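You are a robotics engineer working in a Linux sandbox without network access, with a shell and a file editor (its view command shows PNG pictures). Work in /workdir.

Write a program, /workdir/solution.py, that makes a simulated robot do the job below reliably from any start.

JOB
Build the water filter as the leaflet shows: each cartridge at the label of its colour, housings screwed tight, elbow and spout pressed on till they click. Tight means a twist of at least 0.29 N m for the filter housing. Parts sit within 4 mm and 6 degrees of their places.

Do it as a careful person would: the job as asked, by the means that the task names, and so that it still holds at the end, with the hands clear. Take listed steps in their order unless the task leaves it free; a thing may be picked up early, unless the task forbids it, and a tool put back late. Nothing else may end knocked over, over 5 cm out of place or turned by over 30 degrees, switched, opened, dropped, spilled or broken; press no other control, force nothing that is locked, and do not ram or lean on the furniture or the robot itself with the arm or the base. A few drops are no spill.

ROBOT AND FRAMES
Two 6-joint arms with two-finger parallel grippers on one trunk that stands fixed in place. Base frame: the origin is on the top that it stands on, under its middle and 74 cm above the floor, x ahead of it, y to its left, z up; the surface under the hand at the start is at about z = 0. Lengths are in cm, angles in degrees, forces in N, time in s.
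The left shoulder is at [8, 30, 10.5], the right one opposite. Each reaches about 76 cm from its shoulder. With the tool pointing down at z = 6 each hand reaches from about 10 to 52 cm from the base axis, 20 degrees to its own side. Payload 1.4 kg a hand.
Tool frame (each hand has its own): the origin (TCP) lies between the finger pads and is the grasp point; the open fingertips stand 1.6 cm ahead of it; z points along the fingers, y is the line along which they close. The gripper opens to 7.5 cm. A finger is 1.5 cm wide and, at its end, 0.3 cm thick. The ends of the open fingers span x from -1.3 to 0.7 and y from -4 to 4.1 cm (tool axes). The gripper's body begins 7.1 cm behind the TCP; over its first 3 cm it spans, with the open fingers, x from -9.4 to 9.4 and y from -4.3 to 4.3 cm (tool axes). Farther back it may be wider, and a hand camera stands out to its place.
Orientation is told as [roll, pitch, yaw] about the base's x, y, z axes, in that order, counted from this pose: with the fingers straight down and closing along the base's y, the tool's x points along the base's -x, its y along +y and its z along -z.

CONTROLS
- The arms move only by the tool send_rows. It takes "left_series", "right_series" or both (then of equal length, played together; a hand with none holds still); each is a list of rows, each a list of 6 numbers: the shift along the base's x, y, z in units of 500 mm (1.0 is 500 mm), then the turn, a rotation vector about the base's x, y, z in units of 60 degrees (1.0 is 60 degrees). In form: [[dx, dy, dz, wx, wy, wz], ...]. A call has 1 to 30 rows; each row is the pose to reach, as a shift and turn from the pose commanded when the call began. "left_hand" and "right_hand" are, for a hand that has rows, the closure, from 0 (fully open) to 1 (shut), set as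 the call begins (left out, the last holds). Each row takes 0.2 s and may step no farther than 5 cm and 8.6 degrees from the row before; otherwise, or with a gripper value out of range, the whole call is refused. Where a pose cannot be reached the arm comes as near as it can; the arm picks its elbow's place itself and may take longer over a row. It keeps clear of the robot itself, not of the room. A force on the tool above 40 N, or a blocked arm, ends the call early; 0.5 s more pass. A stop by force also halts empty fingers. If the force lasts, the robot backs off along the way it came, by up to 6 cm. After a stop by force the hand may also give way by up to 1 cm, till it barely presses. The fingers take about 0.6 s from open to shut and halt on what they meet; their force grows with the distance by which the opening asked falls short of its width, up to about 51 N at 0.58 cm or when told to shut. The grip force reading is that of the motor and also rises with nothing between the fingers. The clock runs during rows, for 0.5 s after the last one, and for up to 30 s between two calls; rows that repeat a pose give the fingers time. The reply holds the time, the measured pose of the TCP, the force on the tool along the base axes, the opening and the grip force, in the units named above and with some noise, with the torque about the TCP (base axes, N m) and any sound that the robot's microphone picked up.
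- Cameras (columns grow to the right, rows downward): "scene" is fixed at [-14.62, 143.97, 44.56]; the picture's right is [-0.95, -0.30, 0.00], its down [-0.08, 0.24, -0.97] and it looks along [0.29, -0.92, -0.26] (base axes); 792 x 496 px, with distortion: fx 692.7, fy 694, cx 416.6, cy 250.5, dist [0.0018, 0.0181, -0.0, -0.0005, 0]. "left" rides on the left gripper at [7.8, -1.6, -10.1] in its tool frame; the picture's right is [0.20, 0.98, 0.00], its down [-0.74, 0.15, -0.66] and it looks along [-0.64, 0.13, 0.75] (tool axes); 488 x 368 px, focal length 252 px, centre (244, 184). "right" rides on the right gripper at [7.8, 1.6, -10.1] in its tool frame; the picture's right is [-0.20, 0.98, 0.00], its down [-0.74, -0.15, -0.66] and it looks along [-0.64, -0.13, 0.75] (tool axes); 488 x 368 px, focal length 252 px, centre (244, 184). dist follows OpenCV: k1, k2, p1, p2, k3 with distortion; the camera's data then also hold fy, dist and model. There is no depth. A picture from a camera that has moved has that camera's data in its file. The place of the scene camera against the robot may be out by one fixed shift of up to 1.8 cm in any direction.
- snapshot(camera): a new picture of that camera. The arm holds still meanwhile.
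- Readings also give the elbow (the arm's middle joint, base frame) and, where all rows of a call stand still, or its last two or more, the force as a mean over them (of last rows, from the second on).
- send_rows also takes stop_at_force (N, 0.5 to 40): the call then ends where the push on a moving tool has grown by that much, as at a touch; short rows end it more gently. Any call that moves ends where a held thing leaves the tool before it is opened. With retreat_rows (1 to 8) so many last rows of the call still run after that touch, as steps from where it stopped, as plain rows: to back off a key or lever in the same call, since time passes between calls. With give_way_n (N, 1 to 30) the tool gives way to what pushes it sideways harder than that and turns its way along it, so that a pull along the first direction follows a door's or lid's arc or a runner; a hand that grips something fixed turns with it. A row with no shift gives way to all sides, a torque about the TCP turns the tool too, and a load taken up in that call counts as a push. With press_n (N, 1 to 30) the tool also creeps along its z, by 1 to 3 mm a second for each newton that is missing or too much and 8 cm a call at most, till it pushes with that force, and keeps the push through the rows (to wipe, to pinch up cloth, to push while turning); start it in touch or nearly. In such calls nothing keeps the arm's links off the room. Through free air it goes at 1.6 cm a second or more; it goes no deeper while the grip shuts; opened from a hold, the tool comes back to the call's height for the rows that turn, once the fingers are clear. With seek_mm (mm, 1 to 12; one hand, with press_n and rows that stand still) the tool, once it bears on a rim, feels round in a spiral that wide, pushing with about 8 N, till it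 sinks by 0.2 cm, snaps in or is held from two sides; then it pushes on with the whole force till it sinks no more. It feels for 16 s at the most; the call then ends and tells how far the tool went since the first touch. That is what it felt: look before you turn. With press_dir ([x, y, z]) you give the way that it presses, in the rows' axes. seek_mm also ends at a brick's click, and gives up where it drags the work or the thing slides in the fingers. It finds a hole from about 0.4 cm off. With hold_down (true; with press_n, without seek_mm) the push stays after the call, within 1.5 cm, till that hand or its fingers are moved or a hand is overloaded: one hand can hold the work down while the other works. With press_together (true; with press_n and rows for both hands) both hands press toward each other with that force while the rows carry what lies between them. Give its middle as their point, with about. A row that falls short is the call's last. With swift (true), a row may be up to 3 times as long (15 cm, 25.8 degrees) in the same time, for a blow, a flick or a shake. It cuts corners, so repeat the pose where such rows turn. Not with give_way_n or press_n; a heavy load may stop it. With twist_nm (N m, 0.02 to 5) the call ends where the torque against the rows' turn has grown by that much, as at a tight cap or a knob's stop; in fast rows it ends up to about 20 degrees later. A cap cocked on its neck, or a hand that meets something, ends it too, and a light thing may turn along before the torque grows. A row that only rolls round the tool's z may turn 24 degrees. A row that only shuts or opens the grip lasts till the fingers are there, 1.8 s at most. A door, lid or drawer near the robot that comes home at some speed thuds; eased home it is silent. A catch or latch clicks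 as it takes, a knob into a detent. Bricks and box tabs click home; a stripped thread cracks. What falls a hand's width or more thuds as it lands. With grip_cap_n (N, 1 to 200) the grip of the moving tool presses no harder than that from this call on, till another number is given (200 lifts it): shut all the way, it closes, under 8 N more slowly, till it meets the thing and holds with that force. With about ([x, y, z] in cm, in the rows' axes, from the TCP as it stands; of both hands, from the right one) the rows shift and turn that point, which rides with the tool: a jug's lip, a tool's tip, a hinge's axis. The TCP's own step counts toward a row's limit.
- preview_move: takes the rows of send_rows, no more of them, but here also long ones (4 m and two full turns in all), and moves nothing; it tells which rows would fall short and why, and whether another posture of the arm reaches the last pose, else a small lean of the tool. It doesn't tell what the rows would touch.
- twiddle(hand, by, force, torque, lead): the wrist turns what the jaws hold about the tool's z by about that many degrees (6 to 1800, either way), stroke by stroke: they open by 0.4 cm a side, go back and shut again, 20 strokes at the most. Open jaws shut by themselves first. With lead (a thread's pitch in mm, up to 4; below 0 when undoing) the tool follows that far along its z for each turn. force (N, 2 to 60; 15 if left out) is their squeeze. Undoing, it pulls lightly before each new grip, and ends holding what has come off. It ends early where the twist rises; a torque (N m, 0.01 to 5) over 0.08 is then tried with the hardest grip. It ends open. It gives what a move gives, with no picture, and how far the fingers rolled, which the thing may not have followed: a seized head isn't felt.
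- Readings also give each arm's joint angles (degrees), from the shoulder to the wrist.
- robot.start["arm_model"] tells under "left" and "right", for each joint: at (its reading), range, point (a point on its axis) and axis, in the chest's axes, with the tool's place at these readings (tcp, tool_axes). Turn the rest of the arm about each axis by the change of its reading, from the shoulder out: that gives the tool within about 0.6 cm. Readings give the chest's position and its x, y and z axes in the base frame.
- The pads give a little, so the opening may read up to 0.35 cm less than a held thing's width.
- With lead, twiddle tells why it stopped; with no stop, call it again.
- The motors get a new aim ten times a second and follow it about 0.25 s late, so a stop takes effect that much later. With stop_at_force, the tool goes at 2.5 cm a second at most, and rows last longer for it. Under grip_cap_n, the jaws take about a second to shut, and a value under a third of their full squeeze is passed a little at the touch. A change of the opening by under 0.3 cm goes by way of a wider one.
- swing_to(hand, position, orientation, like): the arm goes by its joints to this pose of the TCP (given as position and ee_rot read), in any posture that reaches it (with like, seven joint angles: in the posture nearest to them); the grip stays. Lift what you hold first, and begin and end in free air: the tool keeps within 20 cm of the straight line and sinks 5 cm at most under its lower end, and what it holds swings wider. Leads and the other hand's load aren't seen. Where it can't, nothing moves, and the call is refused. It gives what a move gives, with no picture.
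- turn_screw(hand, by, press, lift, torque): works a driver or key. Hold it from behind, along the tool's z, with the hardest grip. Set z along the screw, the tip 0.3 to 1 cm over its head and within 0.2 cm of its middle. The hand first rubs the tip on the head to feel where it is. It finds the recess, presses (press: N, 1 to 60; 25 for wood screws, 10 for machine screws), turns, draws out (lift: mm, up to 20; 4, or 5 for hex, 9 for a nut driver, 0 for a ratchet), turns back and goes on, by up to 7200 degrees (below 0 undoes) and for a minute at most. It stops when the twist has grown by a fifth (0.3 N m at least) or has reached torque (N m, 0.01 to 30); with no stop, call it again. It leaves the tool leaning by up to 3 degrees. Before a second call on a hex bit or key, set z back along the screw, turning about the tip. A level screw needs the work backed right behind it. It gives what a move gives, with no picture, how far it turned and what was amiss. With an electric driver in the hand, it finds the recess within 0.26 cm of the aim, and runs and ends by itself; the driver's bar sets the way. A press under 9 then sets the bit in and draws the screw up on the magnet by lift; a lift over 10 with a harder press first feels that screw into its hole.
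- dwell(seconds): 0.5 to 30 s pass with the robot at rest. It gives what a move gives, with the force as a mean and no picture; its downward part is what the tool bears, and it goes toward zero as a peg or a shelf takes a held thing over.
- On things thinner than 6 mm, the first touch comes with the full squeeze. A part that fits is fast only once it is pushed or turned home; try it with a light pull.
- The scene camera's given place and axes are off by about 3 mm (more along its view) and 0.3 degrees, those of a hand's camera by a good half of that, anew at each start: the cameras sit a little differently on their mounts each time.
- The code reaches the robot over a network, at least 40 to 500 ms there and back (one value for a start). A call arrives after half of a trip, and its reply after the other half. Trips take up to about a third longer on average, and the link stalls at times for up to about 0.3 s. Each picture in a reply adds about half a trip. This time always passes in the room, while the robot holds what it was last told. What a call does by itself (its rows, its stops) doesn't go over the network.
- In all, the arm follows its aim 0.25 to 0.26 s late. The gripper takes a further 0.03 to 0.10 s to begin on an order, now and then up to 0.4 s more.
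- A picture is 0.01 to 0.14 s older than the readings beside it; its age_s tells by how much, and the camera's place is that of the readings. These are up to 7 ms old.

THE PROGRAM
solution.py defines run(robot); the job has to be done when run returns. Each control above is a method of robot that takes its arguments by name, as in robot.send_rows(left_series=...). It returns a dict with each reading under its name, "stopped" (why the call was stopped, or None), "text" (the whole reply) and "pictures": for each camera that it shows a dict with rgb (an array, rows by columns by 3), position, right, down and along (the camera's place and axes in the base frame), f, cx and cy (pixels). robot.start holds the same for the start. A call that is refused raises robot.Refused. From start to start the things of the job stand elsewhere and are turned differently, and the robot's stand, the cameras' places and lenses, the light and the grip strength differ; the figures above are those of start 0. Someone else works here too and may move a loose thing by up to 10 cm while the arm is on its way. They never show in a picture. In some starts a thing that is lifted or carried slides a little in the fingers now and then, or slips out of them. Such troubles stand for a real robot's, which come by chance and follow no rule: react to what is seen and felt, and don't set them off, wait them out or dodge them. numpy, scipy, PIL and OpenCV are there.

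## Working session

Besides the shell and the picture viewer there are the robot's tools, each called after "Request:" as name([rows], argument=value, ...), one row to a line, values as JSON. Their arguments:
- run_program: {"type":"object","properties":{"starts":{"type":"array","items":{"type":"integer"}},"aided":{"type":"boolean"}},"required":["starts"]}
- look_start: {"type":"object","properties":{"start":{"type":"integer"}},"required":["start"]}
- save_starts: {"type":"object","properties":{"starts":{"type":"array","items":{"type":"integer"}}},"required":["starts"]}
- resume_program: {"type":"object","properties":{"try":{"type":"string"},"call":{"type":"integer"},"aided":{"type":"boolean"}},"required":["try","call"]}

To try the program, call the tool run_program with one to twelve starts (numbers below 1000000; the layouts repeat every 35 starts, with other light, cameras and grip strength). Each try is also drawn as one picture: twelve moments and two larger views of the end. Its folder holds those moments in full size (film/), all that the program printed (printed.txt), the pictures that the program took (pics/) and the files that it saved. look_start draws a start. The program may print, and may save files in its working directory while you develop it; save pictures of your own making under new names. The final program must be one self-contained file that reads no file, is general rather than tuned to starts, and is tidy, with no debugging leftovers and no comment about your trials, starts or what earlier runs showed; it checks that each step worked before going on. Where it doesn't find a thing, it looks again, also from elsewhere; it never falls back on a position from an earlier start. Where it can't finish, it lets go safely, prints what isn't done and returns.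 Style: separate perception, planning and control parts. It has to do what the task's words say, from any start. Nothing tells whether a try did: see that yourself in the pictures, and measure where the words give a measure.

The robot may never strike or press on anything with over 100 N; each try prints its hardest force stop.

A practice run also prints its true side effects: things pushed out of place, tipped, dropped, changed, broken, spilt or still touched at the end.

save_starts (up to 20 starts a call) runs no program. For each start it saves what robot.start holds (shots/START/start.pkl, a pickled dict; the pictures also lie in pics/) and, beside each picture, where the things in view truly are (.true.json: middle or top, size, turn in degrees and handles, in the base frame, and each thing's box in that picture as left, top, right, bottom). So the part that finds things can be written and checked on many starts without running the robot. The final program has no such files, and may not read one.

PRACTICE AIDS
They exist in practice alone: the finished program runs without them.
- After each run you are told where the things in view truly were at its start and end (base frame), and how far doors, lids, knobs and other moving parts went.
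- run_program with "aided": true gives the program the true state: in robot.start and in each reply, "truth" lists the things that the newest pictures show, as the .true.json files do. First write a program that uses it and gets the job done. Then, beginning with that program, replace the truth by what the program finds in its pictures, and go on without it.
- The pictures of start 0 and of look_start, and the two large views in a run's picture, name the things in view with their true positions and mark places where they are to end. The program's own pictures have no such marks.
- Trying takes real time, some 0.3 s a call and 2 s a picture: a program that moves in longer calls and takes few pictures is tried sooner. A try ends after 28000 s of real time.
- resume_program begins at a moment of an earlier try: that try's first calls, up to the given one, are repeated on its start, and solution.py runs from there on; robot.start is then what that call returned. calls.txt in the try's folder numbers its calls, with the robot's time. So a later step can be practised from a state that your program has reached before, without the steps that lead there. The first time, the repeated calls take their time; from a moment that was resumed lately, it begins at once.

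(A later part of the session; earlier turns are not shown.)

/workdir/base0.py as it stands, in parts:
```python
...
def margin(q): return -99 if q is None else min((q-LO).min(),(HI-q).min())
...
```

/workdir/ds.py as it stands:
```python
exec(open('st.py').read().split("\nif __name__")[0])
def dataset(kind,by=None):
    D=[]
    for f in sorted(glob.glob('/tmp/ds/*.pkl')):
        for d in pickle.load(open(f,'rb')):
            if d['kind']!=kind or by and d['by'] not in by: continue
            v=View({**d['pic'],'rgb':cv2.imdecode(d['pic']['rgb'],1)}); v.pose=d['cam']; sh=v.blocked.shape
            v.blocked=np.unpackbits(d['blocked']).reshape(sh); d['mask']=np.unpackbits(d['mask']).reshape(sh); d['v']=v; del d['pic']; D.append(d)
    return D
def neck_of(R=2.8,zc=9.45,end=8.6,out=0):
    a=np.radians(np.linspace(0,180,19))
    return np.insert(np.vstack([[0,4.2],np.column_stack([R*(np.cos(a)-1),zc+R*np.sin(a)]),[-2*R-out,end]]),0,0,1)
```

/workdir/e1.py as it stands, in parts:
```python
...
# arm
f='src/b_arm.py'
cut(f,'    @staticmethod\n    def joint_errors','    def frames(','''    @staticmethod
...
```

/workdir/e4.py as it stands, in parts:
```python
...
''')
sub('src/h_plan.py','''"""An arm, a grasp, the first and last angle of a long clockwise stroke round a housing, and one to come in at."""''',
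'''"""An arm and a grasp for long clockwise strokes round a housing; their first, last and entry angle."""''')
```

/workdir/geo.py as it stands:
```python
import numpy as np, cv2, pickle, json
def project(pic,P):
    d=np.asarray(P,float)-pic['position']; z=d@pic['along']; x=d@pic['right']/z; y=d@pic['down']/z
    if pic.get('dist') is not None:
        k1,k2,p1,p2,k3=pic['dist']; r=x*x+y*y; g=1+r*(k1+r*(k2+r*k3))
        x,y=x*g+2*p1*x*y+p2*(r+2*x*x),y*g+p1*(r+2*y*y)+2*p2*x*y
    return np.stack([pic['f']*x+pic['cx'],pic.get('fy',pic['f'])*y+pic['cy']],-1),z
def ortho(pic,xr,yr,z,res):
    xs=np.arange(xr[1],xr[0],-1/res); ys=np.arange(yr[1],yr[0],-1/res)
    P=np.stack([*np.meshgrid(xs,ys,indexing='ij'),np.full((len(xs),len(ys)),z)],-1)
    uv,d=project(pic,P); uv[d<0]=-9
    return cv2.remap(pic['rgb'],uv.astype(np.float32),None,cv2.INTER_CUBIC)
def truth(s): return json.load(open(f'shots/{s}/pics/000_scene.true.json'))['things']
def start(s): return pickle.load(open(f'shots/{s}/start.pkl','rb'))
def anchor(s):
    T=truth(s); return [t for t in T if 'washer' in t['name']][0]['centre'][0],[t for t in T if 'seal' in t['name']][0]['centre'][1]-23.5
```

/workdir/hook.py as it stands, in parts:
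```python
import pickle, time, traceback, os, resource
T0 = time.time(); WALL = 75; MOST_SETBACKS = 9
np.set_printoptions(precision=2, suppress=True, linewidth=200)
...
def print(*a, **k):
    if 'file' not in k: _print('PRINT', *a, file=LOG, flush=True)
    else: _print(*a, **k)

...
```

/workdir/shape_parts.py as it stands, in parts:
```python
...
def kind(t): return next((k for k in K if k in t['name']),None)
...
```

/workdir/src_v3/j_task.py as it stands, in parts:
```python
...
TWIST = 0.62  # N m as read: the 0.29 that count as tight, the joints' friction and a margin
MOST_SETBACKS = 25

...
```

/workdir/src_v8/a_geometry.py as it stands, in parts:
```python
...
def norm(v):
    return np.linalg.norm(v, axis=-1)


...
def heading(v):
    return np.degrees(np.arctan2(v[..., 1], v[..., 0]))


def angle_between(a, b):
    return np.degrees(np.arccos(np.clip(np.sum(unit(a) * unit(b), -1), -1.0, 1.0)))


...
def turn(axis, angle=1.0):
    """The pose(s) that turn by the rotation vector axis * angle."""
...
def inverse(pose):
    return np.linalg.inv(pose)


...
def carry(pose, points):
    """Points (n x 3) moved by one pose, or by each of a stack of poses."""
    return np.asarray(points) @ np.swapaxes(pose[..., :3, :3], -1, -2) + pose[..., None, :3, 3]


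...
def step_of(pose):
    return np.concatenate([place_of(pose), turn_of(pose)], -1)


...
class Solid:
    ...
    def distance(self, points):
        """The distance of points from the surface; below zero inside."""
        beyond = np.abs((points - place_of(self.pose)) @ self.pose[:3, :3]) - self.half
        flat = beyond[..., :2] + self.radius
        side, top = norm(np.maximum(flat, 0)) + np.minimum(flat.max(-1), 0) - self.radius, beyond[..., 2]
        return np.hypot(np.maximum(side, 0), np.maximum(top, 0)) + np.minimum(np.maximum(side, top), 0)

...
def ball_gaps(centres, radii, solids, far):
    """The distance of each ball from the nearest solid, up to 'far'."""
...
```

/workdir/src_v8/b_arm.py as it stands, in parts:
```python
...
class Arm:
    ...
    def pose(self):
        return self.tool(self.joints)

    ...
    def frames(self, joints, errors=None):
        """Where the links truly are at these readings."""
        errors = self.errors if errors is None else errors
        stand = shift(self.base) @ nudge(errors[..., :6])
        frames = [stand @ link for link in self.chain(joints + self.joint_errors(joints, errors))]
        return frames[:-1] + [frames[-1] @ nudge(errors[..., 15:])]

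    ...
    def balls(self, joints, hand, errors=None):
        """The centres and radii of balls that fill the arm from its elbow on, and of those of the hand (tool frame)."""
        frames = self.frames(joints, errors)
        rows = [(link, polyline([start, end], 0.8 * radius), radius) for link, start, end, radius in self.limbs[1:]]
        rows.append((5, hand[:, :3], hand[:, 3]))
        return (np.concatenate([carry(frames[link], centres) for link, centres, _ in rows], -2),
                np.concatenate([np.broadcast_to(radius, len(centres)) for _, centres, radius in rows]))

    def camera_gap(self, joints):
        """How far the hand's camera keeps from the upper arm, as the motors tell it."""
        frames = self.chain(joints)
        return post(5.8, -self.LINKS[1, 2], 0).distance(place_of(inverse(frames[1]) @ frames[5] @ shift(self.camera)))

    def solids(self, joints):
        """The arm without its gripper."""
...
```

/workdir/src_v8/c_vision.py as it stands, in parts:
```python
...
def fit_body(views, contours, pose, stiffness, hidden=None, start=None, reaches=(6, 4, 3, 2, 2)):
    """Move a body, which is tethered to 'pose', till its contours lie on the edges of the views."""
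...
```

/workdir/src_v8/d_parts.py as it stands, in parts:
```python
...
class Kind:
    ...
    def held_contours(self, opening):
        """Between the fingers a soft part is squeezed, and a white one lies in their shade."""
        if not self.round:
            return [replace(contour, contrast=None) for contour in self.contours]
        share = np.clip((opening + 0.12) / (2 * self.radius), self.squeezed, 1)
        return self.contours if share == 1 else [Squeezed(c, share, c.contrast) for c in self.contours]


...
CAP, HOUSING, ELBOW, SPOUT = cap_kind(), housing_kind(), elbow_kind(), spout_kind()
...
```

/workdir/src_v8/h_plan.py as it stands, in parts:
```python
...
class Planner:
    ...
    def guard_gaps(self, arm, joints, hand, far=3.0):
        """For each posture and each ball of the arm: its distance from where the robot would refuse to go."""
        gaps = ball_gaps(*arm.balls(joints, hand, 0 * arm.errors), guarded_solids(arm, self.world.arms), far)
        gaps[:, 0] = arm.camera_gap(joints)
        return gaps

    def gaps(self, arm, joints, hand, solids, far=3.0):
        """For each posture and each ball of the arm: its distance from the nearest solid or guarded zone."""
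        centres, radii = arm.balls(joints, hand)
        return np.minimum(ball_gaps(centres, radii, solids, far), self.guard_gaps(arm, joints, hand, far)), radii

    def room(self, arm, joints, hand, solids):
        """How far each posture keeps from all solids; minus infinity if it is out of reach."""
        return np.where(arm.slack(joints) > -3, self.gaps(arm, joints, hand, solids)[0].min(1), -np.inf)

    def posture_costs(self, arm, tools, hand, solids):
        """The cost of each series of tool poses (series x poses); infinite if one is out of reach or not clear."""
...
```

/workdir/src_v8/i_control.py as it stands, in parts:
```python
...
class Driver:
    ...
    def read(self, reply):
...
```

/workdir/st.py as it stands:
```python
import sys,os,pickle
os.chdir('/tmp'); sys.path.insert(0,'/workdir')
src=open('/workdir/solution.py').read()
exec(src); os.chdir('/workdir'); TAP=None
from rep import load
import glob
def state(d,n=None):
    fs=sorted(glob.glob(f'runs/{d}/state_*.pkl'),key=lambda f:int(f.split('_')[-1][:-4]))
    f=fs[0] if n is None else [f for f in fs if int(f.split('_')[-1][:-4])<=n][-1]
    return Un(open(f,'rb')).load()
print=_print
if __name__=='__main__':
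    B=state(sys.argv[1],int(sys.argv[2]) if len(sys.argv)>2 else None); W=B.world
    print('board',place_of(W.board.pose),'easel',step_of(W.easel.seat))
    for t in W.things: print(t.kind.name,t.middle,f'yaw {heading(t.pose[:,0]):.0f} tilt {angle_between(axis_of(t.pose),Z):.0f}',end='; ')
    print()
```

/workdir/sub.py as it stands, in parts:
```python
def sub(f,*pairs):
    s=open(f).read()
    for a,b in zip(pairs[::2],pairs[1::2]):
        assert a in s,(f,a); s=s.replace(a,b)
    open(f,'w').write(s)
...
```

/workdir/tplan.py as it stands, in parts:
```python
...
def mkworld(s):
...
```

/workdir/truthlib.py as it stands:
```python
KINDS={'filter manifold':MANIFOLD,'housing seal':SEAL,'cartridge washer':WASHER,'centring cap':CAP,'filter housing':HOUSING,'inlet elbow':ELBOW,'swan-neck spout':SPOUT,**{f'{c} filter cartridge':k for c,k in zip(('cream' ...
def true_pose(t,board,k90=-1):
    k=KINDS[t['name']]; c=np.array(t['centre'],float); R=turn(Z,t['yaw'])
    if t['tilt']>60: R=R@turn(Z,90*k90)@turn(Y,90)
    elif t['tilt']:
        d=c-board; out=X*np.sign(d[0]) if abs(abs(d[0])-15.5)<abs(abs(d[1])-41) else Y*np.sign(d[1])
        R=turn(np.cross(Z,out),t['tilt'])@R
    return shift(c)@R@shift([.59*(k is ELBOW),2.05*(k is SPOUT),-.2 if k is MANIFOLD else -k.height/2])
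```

```bash
cd /workdir; sed -n 120,205p src/a_geometry.py; cat src/i_control.py; cat summ; cat replay.py; ls runs | tail -30
```

```text
    return poses


def ramp(values, start, end):
    return np.clip((values - start) / (end - start), 0, 1)


def circle(radius, height, centre=(0.0, 0.0), count=48):
    angles = np.arange(count) * 2 * np.pi / count
    return np.column_stack([centre[0] + radius * np.cos(angles), centre[1] + radius * np.sin(angles),
                            np.full(count, height)])


def lathe(profile, centre=(0.0, 0.0), count=48):
    """Points on the round body whose profile is a list of (radius, height)."""
    return np.vstack([circle(radius, height, centre, count) for radius, height in profile])


def grid(*ranges):
    return np.array(list(itertools.product(*ranges)), float)


def rounded_rectangle(half_x, half_y, radius, height):
    arc = circle(radius, height)
    return np.vstack([arc + [x * (half_x - radius), y * (half_y - radius), 0] for x, y in grid((-1, 1), (-1, 1))])


def polyline(knots, spacing):
    """Evenly spaced points along a chain of knots."""
    knots = np.asarray(knots, float)
    length = np.append(0, np.cumsum(norm(np.diff(knots, axis=0))))
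    along = np.linspace(0, length[-1], int(np.ceil(length[-1] / spacing)) + 1)
    return np.column_stack([np.interp(along, length, column) for column in knots.T])


@dataclass
class Solid:
    """A block whose upright edges are rounded, at most to a cylinder."""
    pose: np.ndarray
    half: np.ndarray
    radius: float = 0.0

    def moved(self, pose):
        return Solid(pose @ self.pose, self.half, self.radius)

    def distance(self, points):
        """The distance of points from the surface; below zero inside."""
        beyond = np.abs((points - place_of(self.pose)) @ self.pose[:3, :3]) - self.half
        flat = beyond[..., :2] + self.radius
        side, top = norm(np.maximum(flat, 0)) + np.minimum(flat.max(-1), 0) - self.radius, beyond[..., 2]
        return np.hypot(np.maximum(side, 0), np.maximum(top, 0)) + np.minimum(np.maximum(side, top), 0)

    def bounds(self):
        extent = np.abs(self.pose[:3, :3]) @ self.half
        return place_of(self.pose) - extent, place_of(self.pose) + extent

    def cloud(self):
        rim = rounded_rectangle(*self.half[:2], self.radius, self.half[2])[::4]
        return carry(self.pose, np.vstack([rim, -rim]))


def block(low, high, radius=0.0):
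    return Solid(shift(np.add(low, high) / 2), np.subtract(high, low) / 2, radius)


def rod(start, end, radius):
    way = np.subtract(end, start)
    return Solid(shift(np.add(start, end) / 2) @ swing(Z, way), np.array([radius, radius, norm(way) / 2]), radius)


def post(radius, low, high, x=0.0):
    return rod([x, 0, low], [x, 0, high], radius)


def ball_gaps(centres, radii, solids, far):
    """The distance of each ball from the nearest solid, up to 'far'."""
    points, sizes = centres.reshape(-1, 3), np.broadcast_to(radii, centres.shape[:-1]).ravel()
    low, high = (points.T - sizes - far).copy(), (points.T + sizes + far).copy()
    lowest, highest = low.min(1), high.max(1)
    gaps = np.full(len(points), far)
    for solid in solids:
        least, most = solid.bounds()
        if np.all((lowest < most) & (highest > least)):
            near = np.flatnonzero(((low < most[:, None]) & (high > least[:, None])).all(0))
            gaps[near] = np.minimum(gaps[near], solid.distance(points[near]) - sizes[near])
    return gaps.reshape(centres.shape[:-1])
from h_plan import *
# ======================================================================================
# Control
# ======================================================================================


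class Driver:
    """Sends the arms along postures and keeps their readings."""

    SCATTER = np.array([0.05, 0.05, 0.05, 0.2, 0.2, 0.2])  # how far from its aim the tool comes to rest by chance

    def __init__(self, robot, arms):
        self.robot = robot
        self.arms = arms
        self.reply = None
        self.sounds = []
        self.read(robot.start)
        for arm in arms:
            arm.home = arm.joints
        self.command = {arm: arm.read_pose(arm.joints) for arm in arms}
        self.lag = {arm: np.zeros(6) for arm in arms}
        self.droop = {arm: np.zeros(6) for arm in arms}

    def listen(self, reply):
        self.sounds += [line for line in reply["text"].splitlines() if line.startswith("heard")]

    def heard(self, *words):
        return any(word in sound for word in words for sound in self.sounds)

    def read(self, reply):
        self.reply = reply
        self.listen(reply)
        for arm in self.arms:
            pose = shift(reply[f"{arm.side}_position"])
            pose[:3, :3] = Rotation.from_euler("xyz", reply[f"{arm.side}_ee_rot"], degrees=True).as_matrix()
            arm.joints = arm.read_joints(pose @ DOWN)
            arm.opening = reply[f"{arm.side}_width"]

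    def picture(self, camera):
        reply = self.robot.snapshot(camera=camera)
        self.listen(reply)
        return reply["pictures"][camera]

    def torque(self, arm):
        return np.array(self.reply[f"{arm.side}_ft_torque"])

    def bears(self, arm):
        """Whether the tool rests on something."""
        return self.reply[f"{arm.side}_ft_force"][2] > 5.5

    def load_slipped(self):
        return "left the tool" in self.reply["text"]

    def fell_short(self):
        return "out of reach" in self.reply["text"]

    def send(self, arm, poses, opening=None, **options):
        """One call that commands these poses. Tells why it stopped, or None."""
        start = self.command[arm]
        if np.any(norm(step_of(inverse(start) @ poses[0]).reshape(2, 3)) > [4.8, 8.3]):
            poses = np.vstack([blend(start, poses[0], np.array([1, 2]) / 3), poses])
        rows = np.hstack([place_of(poses - start) / 50, turn_of(poses @ inverse(start)) / 60])
        options[f"{arm.side}_series"] = rows.round(6).tolist()
        if opening is not None:
            options[f"{arm.side}_hand"] = float(np.clip(1 - opening / FULL_OPENING, 0, 1))
        try:
            self.read(self.robot.send_rows(**options))
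        except self.robot.Refused as refusal:
            raise Setback(f"a move was refused: {refusal}") from refusal
        self.command[arm] = poses[-1]
        if self.reply["stopped"] or self.fell_short():
            self.command[arm] = arm.read_pose(arm.joints)
        return self.reply["stopped"]

    def send_joints(self, arm, joints, opening=None, **options):
        return self.send(arm, arm.read_pose(np.clip(joints, Arm.LOW - 1.7, Arm.HIGH + 1.7)), opening, **options)

    def stay(self, arm, opening=None, rows=3, **options):
        """Keep the arm where it is. Most of the lead that overcame its friction is taken back, or it would creep."""
        joints = arm.read_joints(self.command[arm]) - 0.6 * self.lag[arm]
        self.lag[arm] *= 0.4
        return self.send_joints(arm, [joints] * rows, opening, **options)

    def grip(self, arm, force):
        """Shut the fingers with a force, and wait till they have come to rest."""
        self.stay(arm, 0.0, grip_cap_n=force)
        for _ in range(8):
            before = arm.opening
            self.send(arm, np.array([self.command[arm]] * 2), 0.0)
            if before - arm.opening < 0.15:
                break

    @staticmethod
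    def lag_after(lag, joints, change):
        """By how much friction makes each joint trail its command: the more, the more weight the joint bears."""
        shoulder, _, wrist = np.abs(Arm.moments(joints))
        full = np.sign(change) * [0.18, min(0.12 + 0.068 * shoulder, 0.68), 0.42, 0.25 + 0.12 * wrist, 0.28, 0.25]
        return full + (lag - full) * np.exp(-np.abs(change) / 0.15)

    def follow(self, arm, way, opening=None, pace=1.0, **options):
        """Go through postures, easing in and out, each joint commanded ahead by its lag and droop."""
        way = polyline(np.vstack([arm.joints, way]), 1.0)
        tools = arm.read_pose(way)
        effort = [norm(place_of(tools[1:] - tools[:-1])) / 4.0, np.abs(np.diff(way, axis=0)).max(1) / 8.0,
                  norm(turn_of(tools[1:] @ inverse(tools[:-1]))) / 7.0]
        effort = np.append(0, np.cumsum(np.max(effort, 0))) / pace
        count = int(effort[-1] + min(3.0, 2 + effort[-1]))
        speeds = np.minimum(3, np.minimum(np.arange(count) + 1, count - np.arange(count)))
        rows = np.column_stack([np.interp(np.cumsum(speeds) / speeds.sum() * effort[-1], effort, j) for j in way.T])
        for chunk in np.array_split(rows, (count + 27) // 28):
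            commands = []
            for row, change in zip(chunk, np.diff(chunk, axis=0, prepend=[arm.joints])):
                self.lag[arm] = self.lag_after(self.lag[arm], row, change)
                commands.append(row + self.lag[arm] + self.droop[arm])
            if self.send_joints(arm, commands, opening, **options):
                break
        return self.reply["stopped"]

    def travel(self, arm, way, opening=None, pace=1.0):
        """Follow postures through free air, and learn the arm's droop from where it comes to rest."""
        if self.follow(arm, way, opening, pace):
            raise Setback(f"the {arm.side} arm was {self.reply['stopped']}")
        if norm(place_of(arm.tool(way[-1]) - arm.pose)) > 2.5:
            raise Setback(f"the {arm.side} arm has met something")
        if self.bears(arm) or self.fell_short():
            return
        moved = arm.read_pose(arm.joints + np.eye(6))
        slopes = step_of(inverse(arm.read_pose(arm.joints)) @ moved) / self.SCATTER
        miss = np.linalg.solve(slopes @ slopes.T + 4 * np.eye(6), slopes @ slopes.T @ (way[-1] - arm.joints))
        self.droop[arm] = np.clip(self.droop[arm] + miss * np.clip(np.abs(miss).max() / 2, 0.25, 0.8), -2.5, 2.5)

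    @staticmethod
    def line(arm, goal):
        """The postures on the straight way to a tool pose."""
        way = arm.reach(blend(arm.pose, goal, np.linspace(0.1, 1, 10)))
        if arm.slack(way).min() < -6:
            raise Setback("a pose is out of reach")
        return arm.within(way, 1.2)

    def glide(self, arm, goal, opening=None, pace=0.5):
        self.travel(arm, self.line(arm, goal), opening, pace)

    def press(self, arm, goal, limit=15):
        """Go slowly toward a tool pose that may lie beyond a touch: the soft arm then presses."""
        return self.follow(arm, self.line(arm, goal), pace=0.3, stop_at_force=limit)

    def relax(self, arm, opening=None):
        """Take the strain out of an arm that presses or twists."""
        self.follow(arm, self.line(arm, shift(Z * 0.03) @ arm.pose), opening)

    def settle(self, arm, goal, tolerance, point=(0, 0, 0), tries=4):
        """Go to a tool pose till a point of the tool is within a tolerance (height counts half). Gives the miss."""
        def miss():
            return norm((carry(arm.pose, [point]) - carry(goal, [point]))[0] * [1, 1, 0.5])

        for _ in range(tries):
            if miss() > tolerance:
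                self.glide(arm, goal, pace=0.35)
        return miss()

    def wind(self, arm, way, **options):
        """Go on from the present command by the changes of posture along a way, a row for each."""
        commands = arm.read_joints(self.command[arm]) + way - arm.joints
        return any(self.send_joints(arm, chunk, **options) for chunk in np.array_split(commands, len(way) // 29 + 1))
#!/bin/bash
for d in runs/$1_start*; do echo "== $d $(grep -c snap $d/log.txt) pics; $(tail -1 $d/log.txt) $(grep 'mem' $d/log.txt | tail -1) | misses: $(grep 'SLIDE.*False' $d/log.txt | awk '{print $2}' | sort | uniq -c | tr -s ' \n' ' ')"; grep -n "PRINT\|WALL\|Error" $d/log.txt | cut -c1-150 | sed 's/PRINT //; s/Trying again: //' | awk -F: '{k=$0; sub(/^[0-9]+:/,"",k); if(k==p){printf ",%s",$1} else {printf "%s   %s @%s",(p?"\n":""),k,$1}; p=k} END{print ""}'; done
"""replay.py run kinds out : replays the recorded replies through the run's own program; keeps the fits of some kinds"""
import sys,os,pickle,re,glob
run,kinds=sys.argv[1],sys.argv[2].split(',')
sys.path.insert(0,'/workdir'); from rep import load
R=load('/workdir/runs/'+run); L=open(f'/workdir/runs/{run}/log.txt').read(); RUN=run
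os.chdir('/tmp'); exec(open(f'/workdir/runs/{RUN}/solution.py').read()); print=_print
class Fake:
    class Refused(Exception): pass
    def __getattr__(self,name):
        def call(**k):
            self.n+=1; nm,kk,r=R[self.n]
            if nm!=name: raise KeyboardInterrupt
            if isinstance(r,str): raise Fake.Refused(r)
            if r.get('pictures'): r={**r,'pictures':{c:{**p,'rgb':cv2.imdecode(p['rgb'],1)} for c,p in r['pictures'].items()}}
            return r
        return call
TAP=Fake(); OUT=[]
def refit(world,views,thing,pose,stiffness,candidates=()):
    fit=_refit(world,views,thing,pose,stiffness,candidates)
    views=views if isinstance(views,list) else [views]
    if thing.kind.name in kinds and len(views)==1:
        v=views[0]; T=[t for t in R[TAP.n][2].get('truth',[]) if thing.kind.name in t['name']]
        OUT.append(dict(run=RUN,n=TAP.n,kind=thing.kind.name,by=sys._getframe(1).f_code.co_name,pic=list(R[TAP.n][2]['pictures'].values())[0],cam=v.pose,blocked=np.packbits(v.blocked),mask=np.packbits(world.hidden(v,thing)),
             pose=pose,stiff=stiffness,fit=fit.pose,sup=fit.support,tool=v.arm.tool(v.joints),man=world.manifold.pose,truth=T,side=v.arm.side))
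    return fit
for k,c in re.findall(r'ADVANCE (\w+)[a-z ]* \d call (\d+)',L):
    if k not in kinds or len(sys.argv)>3 and int(c)>int(sys.argv[3]): continue
    B=Un(open(f'/workdir/runs/{RUN}/state_{c}.pkl','rb')).load(); TAP.n=int(c); B.__class__=Builder; B.driver.robot=TAP
    try: B.advance(B.world.open_steps())
    except (Setback,KeyboardInterrupt,IndexError) as e: pass
os.makedirs('/tmp/ds',exist_ok=True); pickle.dump(OUT,open(f'/tmp/ds/{RUN}.pkl','wb')); print(RUN,len(OUT),end='; ')
022_start3
022_start33
022_start6
022_start9
023_start73
023_start9
024_start105
024_start106
024_start107
024_start108
024_start109
024_start110
024_start111
024_start112
024_start113
024_start114
024_start115
024_start116
025_start117
025_start118
025_start119
025_start120
025_start121
025_start122
025_start123
025_start124
025_start125
025_start126
025_start127
025_start128
```

```bash
cd /workdir; cat > e.py <<'EOF'
from sub import *
sub('src/b_arm.py','''    def camera_gap(self, joints):''','''    def shoulder_gap(self, joints, solids, far):
        """How far the upper arm keeps from the small ones of these solids, as of parts that stand by its foot."""
        beside = [solid for solid in solids if solid.half.max() < 7 and 3 < solid.distance(self.base) < 18]
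        centres = carry(self.frames(joints)[1], np.arange(-25, -4, 2)[:, None] * Z)
        return ball_gaps(centres, 4.4, beside, far).min(-1)

    def camera_gap(self, joints):''')
sub('src/h_plan.py','''        """For each posture and each ball of the arm: its distance from the nearest solid or guarded zone."""
        centres, radii = arm.balls(joints, hand)
        return np.minimum(ball_gaps(centres, radii, solids, far), self.guard_gaps(arm, joints, hand, far)), radii
''','''        """For each posture and each ball of the arm: its distance from the nearest solid or guarded zone.

        The first ball also stands for the upper arm, which strays least and so needs a third of the margin.
        """
        centres, radii = arm.balls(joints, hand)
        gaps = np.minimum(ball_gaps(centres, radii, solids, far), self.guard_gaps(arm, joints, hand, far))
        gaps[:, 0] = np.minimum(gaps[:, 0], 3 * arm.shoulder_gap(joints, solids, far))
        return gaps, radii
''')
sub('hook.py','MOST_SETBACKS = 9','MOST_SETBACKS = 25')
EOF
python e.py; python build.py truthlib.py hook.py; cat dev.py; cat > t20.py <<'EOF'
from tplan import *
for s in range(35):
    W=mkworld(s); o=[]
    for a in W.arms:
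        for t in W.things:
            d=min(x.distance(a.base) for x in t.solids())
            if d<13: o.append(f'{a.side[0]} {t.kind.name} {d:.1f} {(t.middle-a.base).round(1)}')
    if o: print(s,o)
EOF
python t20.py
```

```text
import sys; sys.path.insert(0,'/workdir/src')
import pickle, glob, json
from j_task import *
from mont import mont
np.set_printoptions(precision=2,suppress=True,linewidth=170)
def tpose(t):
    return shift(t['centre'])@turn(Z,t['yaw'])
def draw(view,items,scale=2,crop=None,flip=True):
    im=cv2.resize(view.rgb.clip(0,255).astype(np.uint8),None,fx=scale,fy=scale,interpolation=cv2.INTER_CUBIC)
    allp=[]
    for pts,col in items:
        if len(pts)==0: continue
        uv=view.project(pts) if pts.shape[-1]==3 else pts
        allp.append(uv)
        for u in uv: cv2.circle(im,(int(round((u[0]+.5)*scale-.5)),int(round((u[1]+.5)*scale-.5))),1,col,-1)
    if crop:
        c=(np.clip(allp[0].mean(0),crop,view.size-crop)*scale).astype(int) if allp else (view.size*scale//2).astype(int); r=int(crop*scale)
        im=im[c[1]-r:c[1]+r,c[0]-r:c[0]+r]
    return np.ascontiguousarray(im[::-1,::-1] if flip and view.arm else im)
def fitpts(f,k=0):
    if not f.traces: return []
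    v,t=f.traces[k]; g=np.abs(t.gaps(v,f.pose)); ok=(g<1)&(t.strengths>.3); P=carry(f.pose,t.points)
    return [(P[ok],(0,255,0)),(P[~ok],(255,0,255))]

def mkarms(): return [Arm(s,[6,30*k,10.5]) for s,k in SIDES.items()]
def setread(arms,r):
    for a in arms:
        P=shift(r[a.side+'_position']); P[:3,:3]=Rotation.from_euler('xyz',r[a.side+'_ee_rot'],degrees=True).as_matrix(); a.joints=a.read_joints(P@DOWN); a.opening=r[a.side+'_width']
0 ['l cap 12.8 [ 6.3 -9.8 -9.6]']
2 ['l manifold 10.1 [ 18.5 -14.9  -4.8]']
3 ['l orange cartridge 11.9 [ 7.8 11.1 -6.5]']
4 ['l orange cartridge 9.7 [ 5.1 10.1 -6.5]', 'r housing 12.7 [11.6 10.4 -4.1]']
5 ['l manifold 9.8 [ 15.9 -14.4  -4.8]']
13 ['l manifold 11.9 [  9.9 -23.1  -4.8]']
14 ['l orange cartridge 8.2 [ 7.1 -6.6 -6.5]']
16 ['l orange cartridge 7.1 [ 7.2  5.9 -6.1]', 'r housing 10.0 [ 5.4 11.7 -4.8]']
18 ['l orange cartridge 10.3 [ 8.5 -7.3 -8.6]']
21 ['r housing 7.8 [ 7.2  8.7 -4.3]']
22 ['l orange cartridge 11.9 [10.1  9.  -6.5]']
28 ['l orange cartridge 10.2 [ 5.8 10.3 -6.5]']
```

```bash
cd /workdir; (python tplan.py 21 56 4 14 > /tmp/a.txt 2>&1 &  python tplan.py 16 91 22 2 > /tmp/b.txt 2>&1; wait); cat /tmp/a.txt /tmp/b.txt
```

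```text
21 9s Cc:l-45/6>24,42 Cb:l-60/6>24,42 Co:l-60/6>30,48
56 10s Cc:l-60/6>24,42 Cb:l-60/6>24,42 Co:l-60/6>36,38 sp:r58/5>36,-34
4 10s ho:r120/6>29,-13L el:l15/1>34,44
14 9s Co:l-0/6>14,8 sp:r58/5>34,-22
16 7s Co:l-10/12>26,52
91 10s Cc:l-45/6>24,42 Cb:l-60/6>24,42 Co:l-60/6>30,48 sp:r10/1>24,-16
22 11s ca:r36/6>26,-8 el:l15/1>30,-12 sp:r40/3>30,-12
2 10s Cc:l-60/6>32,44 el:l-0/1>16,-2
```

```bash
cd /workdir; ls /tmp/ds | wc -l; time (ls runs | grep ^025 | xargs -P2 -I{} python replay.py {} elbow,spout 2>&1 | tail -3); cat src/c_vision.py | sed -n 150,310p
```

```text
56
025_start117 39; 025_start119 15; 025_start120 19; 025_start121 15; 025_start118 0; 025_start122 25; 025_start123 31; 025_start125 31; 025_start126 17; 025_start124 30; 025_start128 22; 025_start127 39;         normals = unit(np.gradient(view.project(carry(pose, points)), axis=0)[:, ::-1] * [1, -1])
        return points, normals * np.sign(np.sum(normals * out, 1))[:, None]


@dataclass
class Placed:
    """A contour that is given in a frame of its own."""
    contour: object
    place: np.ndarray
    contrast: np.ndarray = None
    weight: float = 1.0
    behind: tuple = ()

    def sample(self, view, pose):
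        points, normals = self.contour.sample(view, pose @ self.place)
        return carry(self.place, points), normals


@dataclass
class Rim:
    """A circle on a round body where the colour changes, as far as its surface faces the camera."""
    radius: float
    height: float
    out: tuple
    facing: tuple
    contrast: np.ndarray = None
    weight: float = 1.0
    behind: tuple = ()

    def sample(self, view, pose):
        """'out' (away from the coloured side) and 'facing' are given as (radial, axial) directions."""
        points, radial = circle(self.radius, self.height), circle(1.0, 0.0)
        sight = unit(carry(inverse(pose), [view.eye]) - points)
        seen = np.sum(sight * unit(self.facing[0] * radial + self.facing[1] * Z), 1) > 0.15
        pixels = view.project(carry(pose, points))
        normals = unit((np.roll(pixels, -1, 0) - np.roll(pixels, 1, 0))[:, ::-1] * [1, -1])
        out = view.project(carry(pose, points + 0.1 * (self.out[0] * radial + self.out[1] * Z))) - pixels
        return points[seen], (normals * np.sign(np.sum(normals * out, 1))[:, None])[seen]


@dataclass
class Trace:
    """The visible contour points of a body in one view, and the edges found for them."""
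    points: np.ndarray
    normals: np.ndarray
    contrasts: np.ndarray
    weights: np.ndarray
    edges: np.ndarray = None
    strengths: np.ndarray = None
    glare: np.ndarray = None  # where the picture is too bright to show an edge

    def gaps(self, view, pose):
        """How far, in pixels, each contour point lies outside its edge."""
        return np.sum((view.project(carry(pose, self.points)) - self.edges) * self.normals, -1)


def trace(view, contours, pose, hidden=None, whole=False):
    """The contours as far as they show; 'whole' keeps what is masked or outside the picture, too."""
    columns = []
    for contour in contours:
        points, normals = contour.sample(view, pose)
        pixels = view.project(carry(pose, points))
        seen = view.shows(pixels, hidden) | whole
        if contour.behind and seen.any():
            seen &= pick(view.cover([carry(pose, cloud) for cloud in contour.behind], 1), pixels) == 0
        contrast = np.zeros(3) if contour.contrast is None else contour.contrast
        columns.append((points[seen], normals[seen], np.tile(contrast, (seen.sum(), 1)),
                        np.full(seen.sum(), contour.weight)))
    return Trace(*map(np.concatenate, zip(*columns)))


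def edge_response(change, contrasts):
    """How much a change of colour from outside to inside looks like the expected edge."""
    signed = np.sum(change * contrasts, -1)
    return np.where(contrasts.any(-1), np.maximum(signed, 0), 0.6 * norm(change))


def find_edges(view, outline, pose, reach):
    """Look along each normal, up to 'reach' pixels, for the best edge."""
    offsets = np.arange(-reach - 2, reach + 2.1, 0.5)
    pixels = view.project(carry(pose, outline.points))
    probes = (pixels[:, None] + offsets[:, None] * outline.normals[:, None]).astype(np.float32)
    colours = cv2.remap(view.rgb, probes, None, cv2.INTER_CUBIC, borderMode=cv2.BORDER_REPLICATE)
    response = edge_response(colours[:, :-4] - colours[:, 4:], outline.contrasts[:, None])
    before, middle, after, offsets = response[:, :-2], response[:, 1:-1], response[:, 2:], offsets[3:-3]
    merit = middle / (middle + 25) * np.exp(-0.5 * (offsets / reach) ** 2) * ((middle >= before) & (middle > after))
    best = np.arange(len(pixels)), merit.argmax(1)
    bend = np.maximum(2 * middle[best] - before[best] - after[best], 1e-6)
    found = offsets[best[1]] + np.clip(0.25 * (after[best] - before[best]) / bend, -0.25, 0.25)
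    outline.edges = pixels + found[:, None] * outline.normals
    outline.strengths = np.clip((middle[best] - 3) / 9, 0, 1) * (merit[best] > 0)
    outline.glare = pick(view.rgb, pixels).min(1) > 238


def rank_poses(view, contours, pose, candidates, hidden=None, blur=2.0, whole=False):
    """How well the contours, as seen at 'pose', match the picture's edges at each candidate pose."""
    outline = trace(view, contours, pose, hidden, whole)
    keep = slice(None, None, len(outline.points) // 160 + 1)
    normals, weights = outline.normals[keep], outline.weights[keep]
    smooth = view.smooth if blur == 2 else cv2.GaussianBlur(view.rgb, (0, 0), blur)
    pixels = view.project(carry(candidates, outline.points[keep]))
    change = pick(smooth, pixels - blur * normals) - pick(smooth, pixels + blur * normals)
    response = edge_response(change, outline.contrasts[keep]) * view.shows(pixels, hidden)
    return response / (response + 25) @ weights / max(weights.sum(), 1.0)


@dataclass
class Fit:
    pose: np.ndarray
    support: float  # the share of the visible contour that lies on an edge
    count: float  # the number of such contour points
    information: np.ndarray  # what the pictures tell of a step of the body, in its own frame
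    traces: list

    @property
    def extent(self):
        """The number of contour points in view."""
        return sum(outline.weights.sum() for _, outline in self.traces)

    @property
    def witnesses(self):
        """The number of views that bear the fit out, each by itself."""
        hits = [outline.strengths * (np.abs(outline.gaps(view, self.pose)) < 1.5) for view, outline in self.traces]
        return sum(hit.sum() > 10 and hit.mean() > 0.35 for hit in hits)


EDGE_NOISE = 0.8  # pixels
EDGE_SWELL = 0.4  # blur and shade move all of a body's edges out or in by about so many pixels


def tether(pose, spread):
    """The stiffness that keeps a body within 'spread' of a pose: three shifts and three turns of its parent frame."""
    axes = np.kron(np.eye(2), pose[:3, :3])
    return axes.T @ np.diag(np.asarray(spread, float) ** -2) @ axes


def fit_body(views, contours, pose, stiffness, hidden=None, start=None, reaches=(6, 4, 3, 2, 2)):
    """Move a body, which is tethered to 'pose', till its contours lie on the edges of the views."""
    hidden = hidden or [None] * len(views)
    probes = nudge(np.vstack([np.zeros(6), 0.01 * np.eye(6)]))
    current = pose if start is None else start
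    for reach in reaches:
        traces = [(view, trace(view, contours, current, mask)) for view, mask in zip(views, hidden)]
        traces = [(view, outline) for view, outline in traces if len(outline.points)]
        if not traces:
            return Fit(pose, 0.0, 0.0, np.zeros((6, 6)), [])
        for view, outline in traces:
            find_edges(view, outline, current, reach)
        weights = np.concatenate([outline.weights for _, outline in traces])
        strengths = np.concatenate([outline.strengths for _, outline in traces])
        for scale in (0.6 * reach, 0.35 * reach, 0.25 * reach):
            gaps = np.hstack([outline.gaps(view, current @ probes) for view, outline in traces])
            slopes = (gaps[1:] - gaps[0]) / 0.01
            trust = weights * strengths / (1 + (gaps[0] / max(scale, 0.7)) ** 2) / EDGE_NOISE ** 2
            weighted = (slopes - (slopes @ trust / (trust.sum() + EDGE_SWELL ** -2))[:, None]) * trust
            information = weighted @ slopes.T
            pull = weighted @ gaps[0] + stiffness @ step_of(inverse(pose) @ current)
            current = current @ nudge(-np.linalg.solve(information + stiffness, pull))
    count = np.sum(weights * strengths * np.exp(-0.5 * gaps[0] ** 2))
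    excused = 0.8 * np.concatenate([outline.glare for _, outline in traces]) * (1 - strengths)
    return Fit(current, count / (weights @ (1 - excused)), count, information, traces)
real	1m3.150s
user	1m57.449s
sys	0m1.900s
```

```bash
cd /workdir; cat > t21.py <<'EOF'
exec(open('ds.py').read())
D=[d for d in dataset('elbow') if d['run']=='025_start117']
for d in D:
    v=d['v']; held=d['by']=='sight_held'
    C=ELBOW.held_contours(2) if held else ELBOW.contours
    o=[]
    for a in range(-30,31,10):
        P=d['fit']@turn(Z,a); S=d['stiff']
        f=fit_body([v],C,P,S,[d['mask']]); o.append(f"{step_of(inverse(d['fit'])@f.pose)[5]:4.0f}:{f.support:.2f}")
    eye=carry(inverse(d['fit']),[v.eye])[0]
    print(d['n'],d['by'][:10].ljust(10),f"{d['sup']:.2f} yaw {heading(d['fit'][:,0]):.0f} eye az {heading(eye):.0f} el {90-angle_between(eye,Z):.0f} d {norm(eye):.0f}",' '.join(o))
EOF
python t21.py; grep -n "elbow" runs/025_start117/log.txt | grep -v "fit\|SLIDE" | cut -c1-170
```

```text
563 sight      0.74 yaw 14 eye az 96 el 45 d 26  -30:0.66  -20:0.64   -7:0.78    0:0.75    9:0.72   20:0.66   30:0.62
565 sight      0.72 yaw 14 eye az 99 el 39 d 19  -30:0.64  -20:0.61   -9:0.67    1:0.72   10:0.70   19:0.65   30:0.61
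571 sight_held 0.64 yaw 15 eye az 102 el 31 d 14  -30:0.56  -20:0.59  -10:0.67   -0:0.66   10:0.71   20:0.64   30:0.57
573 sight_held 0.63 yaw 0 eye az 101 el 29 d 14  -30:0.58  -20:0.59  -10:0.64   -0:0.65   10:0.68   20:0.63   30:0.61
577 sight      0.70 yaw 16 eye az 84 el 35 d 19  -11:0.65   -0:0.70   -0:0.70    0:0.70    0:0.70    0:0.70   19:0.59
579 sight      0.60 yaw 17 eye az -177 el 35 d 25  -23:0.78  -19:0.90  -16:0.84    3:0.62    9:0.51   20:0.49   30:0.46
581 sight      0.56 yaw 18 eye az -174 el 29 d 18  -25:0.68  -20:0.84  -16:0.79    2:0.57    9:0.50   20:0.47   30:0.48
587 sight_held 0.55 yaw 18 eye az -173 el 19 d 14  -30:0.48  -20:0.49  -10:0.67   -0:0.53   10:0.60   20:0.54   30:0.56
589 sight_held 0.54 yaw -90 eye az -173 el 17 d 14  -30:0.53  -20:0.48  -10:0.74    0:0.55   10:0.58   20:0.52   30:0.51
591 sight_held 0.61 yaw -90 eye az -173 el 17 d 13  -30:0.56  -20:0.53  -10:0.74   -0:0.61   10:0.62   20:0.59   30:0.57
593 sight_held 0.58 yaw -90 eye az -173 el 16 d 13  -30:0.56  -20:0.49  -10:0.72   -0:0.55   10:0.48   20:0.57   30:0.58
597 sight_held 0.57 yaw -90 eye az -173 el 15 d 13  -30:0.49  -20:0.52  -10:0.75    0:0.53   10:0.60   20:0.59   30:0.60
602 sight_held 0.51 yaw -90 eye az -173 el 12 d 13  -30:0.47  -20:0.55  -10:0.58    0:0.55   10:0.57   20:0.58   30:0.57
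607 sight_held 0.62 yaw -90 eye az -173 el 12 d 13  -30:0.46  -20:0.50  -10:0.59   -0:0.61   10:0.56   20:0.64   30:0.62
613 sight_held 0.59 yaw -90 eye az -173 el 11 d 13  -30:0.48  -20:0.48  -10:0.59    0:0.62   10:0.54   20:0.58   30:0.61
619 sight_held 0.62 yaw -90 eye az -173 el 11 d 13  -30:0.45  -20:0.50  -10:0.58    0:0.62   10:0.51   20:0.55   30:0.55
625 sight_held 0.62 yaw -90 eye az -173 el 11 d 13  -30:0.49  -20:0.48  -10:0.60    0:0.62   10:0.54   20:0.57   30:0.50
630 sight_held 0.66 yaw -90 eye az -173 el 11 d 13  -30:0.46  -20:0.49  -10:0.54    0:0.66   10:0.52   20:0.54   30:0.61
635 sight_held 0.63 yaw -90 eye az -173 el 11 d 13  -30:0.48  -20:0.51  -10:0.61    0:0.62   10:0.52   20:0.60   30:0.54
641 sight_held 0.63 yaw -90 eye az -173 el 11 d 13  -30:0.40  -20:0.51  -10:0.52    0:0.63   10:0.47   20:0.54   30:0.61
643 sight_held 0.62 yaw -90 eye az -173 el 11 d 13  -30:0.43  -20:0.50  -10:0.56    0:0.61   10:0.58   20:0.61   30:0.64
645 sight_held 0.65 yaw -90 eye az -173 el 11 d 13  -30:0.48  -20:0.52  -10:0.54   -0:0.62   10:0.53   20:0.60   30:0.51
647 sight_held 0.61 yaw -90 eye az -173 el 11 d 13  -30:0.48  -20:0.48  -10:0.56    0:0.61   10:0.56   20:0.56   30:0.62
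652 sight_held 0.65 yaw -91 eye az -173 el 11 d 13  -30:0.45  -20:0.52  -10:0.63    0:0.65   10:0.52   20:0.57   30:0.56
665 sight_held 0.61 yaw -91 eye az -173 el 7 d 13  -30:0.48  -20:0.56  -10:0.73   -0:0.63   10:0.59   20:0.59   30:0.56
670 sight_held 0.57 yaw -90 eye az -173 el 7 d 13  -30:0.42  -20:0.46  -10:0.59    0:0.55   10:0.58   20:0.55   30:0.57
676 sight_held 0.62 yaw -91 eye az -173 el 7 d 13  -30:0.48  -20:0.54  -10:0.74   -0:0.62   10:0.53   20:0.60   30:0.60
681 sight_held 0.65 yaw -91 eye az -173 el 7 d 13  -30:0.48  -20:0.56  -10:0.64    0:0.65   10:0.57   20:0.62   30:0.59
694 fit_at_sea 0.81 yaw -96 eye az -169 el 5 d 17  -28:0.50  -17:0.56   -1:0.79   -0:0.83    1:0.81   22:0.42   25:0.38
926:=== ADVANCE elbow 1 call 560 cpu 42
928:MOVE elbow left tilt 30 cost 4.3 [48.29 -0.92  2.41] -> [32.  14.   0.7] None
951:=== ADVANCE elbow 1 call 577 cpu 44
953:MOVE elbow left tilt 40 cost 5.9 [32.25 13.51  2.4 ] -> [33.76  0.28  4.25] IN
1132:   SITS elbow True [-0.16 -0.01 -0.01 -0.58  3.47 -6.34]
```

```bash
cd /workdir; cat > t22.py <<'EOF'
exec(open('ds.py').read())
D=dataset('elbow',('sight','fit_at_seat'))
print(len(D))
for d in D:
    v=d['v']; C=ELBOW.contours
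    def better(new, old):
        return new if new.count > 1.1 * old.count and new.support > old.support + 0.06 else old
    f0=fit_body([v],C,d['pose'],d['stiff'],[d['mask']]); f0=better(fit_body([v],C,d['pose'],d['stiff'],[d['mask']],reaches=(14,10,7,4,3,2)),f0)
    f=f0
    for a in (-30,-15,15,30):
        f=better(fit_body([v],C,f0.pose@turn(Z,a),d['stiff'],[d['mask']]),f)
    eye=carry(inverse(f.pose),[v.eye])[0]
    if f is not f0 or f.support<.7:
        print(d['run'],d['n'],d['by'][:10].ljust(10),f"{f0.support:.2f} yaw {heading(f0.pose[:,0]):.0f} -> {f.support:.2f} {heading(f.pose[:,0]):.0f} eye az {heading(eye):.0f} el {90-angle_between(eye,Z):.0f} d {norm(eye):.0f}", [t['yaw'] for t in d['truth']], '***' if f is not f0 else '')
EOF
python t22.py; grep -h "SITS elbow\|SITS spout" runs/02[45]*/log.txt | awk '{print $2,$3,$(NF-2),$(NF-1),$NF}' | sort | tr '\n' ';'
```

```text
320
019_start11 885 sight      0.67 yaw 106 -> 0.67 106 eye az 7 el 68 d 19 [] 
019_start11 887 sight      0.67 yaw 106 -> 0.67 106 eye az 11 el 66 d 18 [] 
019_start2 640 sight      0.68 yaw -60 -> 0.68 -60 eye az -21 el 75 d 19 [-60.0] 
019_start20 691 sight      0.67 yaw 91 -> 0.67 91 eye az 8 el 68 d 19 [] 
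019_start20 696 sight      0.67 yaw 91 -> 0.67 91 eye az 175 el 29 d 18 [] 
019_start21 649 sight      0.66 yaw -88 -> 0.66 -88 eye az 15 el 74 d 19 [-87.0] 
019_start5 580 sight      0.67 yaw -116 -> 0.67 -116 eye az 3 el 58 d 26 [] 
019_start5 600 sight      0.68 yaw 90 -> 0.68 90 eye az 174 el 30 d 18 [] 
020_start37 633 sight      0.67 yaw -60 -> 0.67 -60 eye az -18 el 74 d 19 [] 
020_start46 593 sight      0.67 yaw 106 -> 0.67 106 eye az 7 el 58 d 26 [105.0] 
020_start55 603 sight      0.68 yaw 120 -> 0.68 120 eye az 11 el 67 d 19 [] 
020_start55 606 sight      0.66 yaw 120 -> 0.66 120 eye az 176 el 36 d 25 [] 
020_start55 608 sight      0.59 yaw 120 -> 0.59 120 eye az 176 el 29 d 18 [] 
020_start61 578 sight      0.66 yaw -30 -> 0.66 -30 eye az -174 el 30 d 18 [] 
020_start62 614 sight      0.00 yaw -14 -> 0.00 -14 eye az -168 el 66 d 19 [] 
020_start62 665 fit_at_sea 0.69 yaw -90 -> 0.69 -90 eye az 15 el 72 d 20 [] 
020_start64 640 fit_at_sea 0.67 yaw -90 -> 0.67 -90 eye az 10 el 75 d 19 [] 
020_start67 672 fit_at_sea 0.68 yaw -93 -> 0.68 -93 eye az 39 el 84 d 20 [] 
020_start69 611 fit_at_sea 0.66 yaw -90 -> 0.66 -90 eye az 14 el 72 d 20 [] 
021_start100 790 sight      0.70 yaw 174 -> 0.70 174 eye az 9 el 52 d 19 [] 
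021_start100 827 sight      0.67 yaw -150 -> 0.67 -150 eye az 9 el 62 d 20 [] 
021_start103 715 sight      0.16 yaw -35 -> 0.16 -35 eye az 9 el 55 d 22 [] 
021_start70 720 fit_at_sea 0.59 yaw -89 -> 0.59 -89 eye az 121 el 85 d 20 [] 
021_start79 677 sight      0.67 yaw 12 -> 0.81 28 eye az 80 el 31 d 25 [] ***
021_start79 679 sight      0.65 yaw 12 -> 0.65 12 eye az 98 el 25 d 18 [] 
021_start79 692 sight      0.68 yaw 107 -> 0.68 107 eye az 82 el 22 d 18 [] 
021_start79 694 sight      0.71 yaw 99 -> 0.85 89 eye az 38 el 81 d 26 [] ***
021_start79 696 sight      0.67 yaw 94 -> 0.67 94 eye az 25 el 74 d 19 [] 
021_start82 864 sight      0.56 yaw 14 -> 0.66 -1 eye az -81 el 29 d 23 [] ***
021_start82 866 sight      0.60 yaw 14 -> 0.60 14 eye az -99 el 25 d 18 [] 
022_start12 56 sight      0.59 yaw -16 -> 0.59 -16 eye az 86 el 37 d 20 [] 
022_start12 58 sight      0.71 yaw -16 -> 0.92 -31 eye az -156 el 58 d 26 [] ***
022_start12 60 sight      0.55 yaw -17 -> 0.87 -31 eye az -157 el 51 d 19 [] ***
022_start12 80 sight      0.62 yaw -78 -> 0.62 -78 eye az -5 el 59 d 26 [] 
022_start12 82 sight      0.64 yaw -78 -> 0.64 -78 eye az -7 el 53 d 19 [] 
022_start12 122 fit_at_sea 0.63 yaw -90 -> 0.63 -90 eye az -8 el 49 d 19 [] 
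022_start19 121 sight      0.00 yaw -118 -> 0.00 -118 eye az -168 el 65 d 19 [] 
022_start33 66 sight      0.68 yaw -73 -> 0.68 -73 eye az -84 el 66 d 19 [-71.0] 
022_start33 82 sight      0.61 yaw -90 -> 0.61 -90 eye az 10 el 66 d 19 [-89.0] 
022_start33 104 fit_at_sea 0.63 yaw -90 -> 0.63 -90 eye az 11 el 66 d 19 [-89.0] 
022_start9 62 sight      0.38 yaw -18 -> 0.38 -18 eye az -150 el 73 d 25 [] 
024_start107 622 sight      0.00 yaw -19 -> 0.00 -19 eye az -167 el 69 d 21 [] 
024_start108 594 fit_at_sea 0.60 yaw -88 -> 0.60 -88 eye az 16 el 75 d 20 [] 
024_start109 622 fit_at_sea 0.68 yaw -90 -> 0.68 -90 eye az 18 el 73 d 20 [] 
024_start110 585 sight      0.65 yaw -115 -> 0.65 -115 eye az 6 el 59 d 26 [] 
024_start110 587 sight      0.67 yaw -114 -> 0.67 -114 eye az 7 el 52 d 19 [] 
024_start110 605 sight      0.69 yaw 90 -> 0.69 90 eye az 175 el 30 d 18 [] 
024_start111 641 fit_at_sea 0.68 yaw -87 -> 0.68 -87 eye az 13 el 74 d 20 [] 
025_start117 577 sight      0.70 yaw 16 -> 0.70 16 eye az 84 el 35 d 19 [] 
025_start117 579 sight      0.60 yaw 17 -> 0.89 -1 eye az -159 el 35 d 25 [] ***
025_start117 581 sight      0.56 yaw 18 -> 0.85 -0 eye az -156 el 29 d 18 [] ***
025_start120 620 fit_at_sea 0.69 yaw -90 -> 0.69 -90 eye az 17 el 77 d 20 [] 
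025_start121 620 fit_at_sea 0.66 yaw -90 -> 0.66 -90 eye az 11 el 76 d 20 [] 
025_start122 562 sight      0.66 yaw 21 -> 0.66 21 eye az -96 el 45 d 25 [] 
025_start122 564 sight      0.62 yaw 21 -> 0.62 21 eye az -99 el 40 d 19 [] 
025_start122 576 sight      0.59 yaw -37 -> 0.59 -37 eye az -93 el 38 d 19 [] 
025_start124 594 sight      0.15 yaw -95 -> 0.15 -95 eye az 24 el 76 d 21 [] 
025_start124 606 sight      0.43 yaw -35 -> 0.43 -35 eye az -176 el 29 d 18 [] 
025_start125 649 sight      0.70 yaw 91 -> 0.70 91 eye az 175 el 29 d 18 [] 
025_start126 819 sight      0.68 yaw -175 -> 0.68 -175 eye az -88 el 26 d 18 [] 
elbow True -0.19 -2.01 0.82];elbow True -0.5 2.7 1.61];elbow True -0.51 2.65 1.62];elbow True -0.58 3.47 -6.34];elbow True -1.09 0.59 -0.11];elbow True -1.83 1.98 -0.37];elbow True -2.05 1.44 -1.05];elbow True -2.22 2.66 -0.52];elbow True 0.08 2.54 -1.46];elbow True 0.09 2.29 1.98];elbow True 0.15 -1.6 -0.76];elbow True 0.16 0.79 -0.01];elbow True 0.19 0.91 0.14];elbow True 0.3 2.36 -0.37];elbow True 0.35 -1.89 0.75];elbow True 0.48 -1.67 0.71];elbow True 0.55 -0.87 0.19];elbow True 0.57 -1.37 -0.33];elbow True 0.57 1.07 0.03];elbow True 0.91 2.19 0.92];elbow True 1.25 -0.14 1.01];elbow True 1.39 0.1 0.99];elbow True 3.1 -2.1 ];spout True -0.03 0.3 ];spout True -0.21 -0.02 0.24];spout True -0.27 0.93 -1.49];spout True -0.43 1.8 ];spout True -0.48 -1.28 2.52];spout True -0.6 0.01 0.06];spout True -0.61 0.32 0.08];spout True -0.73 -0.84 0.62];spout True 0.02 -0.28 -0.19];spout True 0.08 -0.1 0.85];spout True 0.13 0.27 -1.96];spout True 0.24 -0.2 1.28];spout True 0.24 -0.47 -0.15];spout True 0.45 0.45 -1.76];spout True 0.55 0.36 -0.83];spout True 0.62 0.32 -0.27];spout True 0.97 -0.07 -0.19];spout True 0.99 -0.5 0.18];spout True 1.01 -0.41 2.14];spout True 1.15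 -0.05 0.72];spout True 2.32 0.6 -3.66];
```

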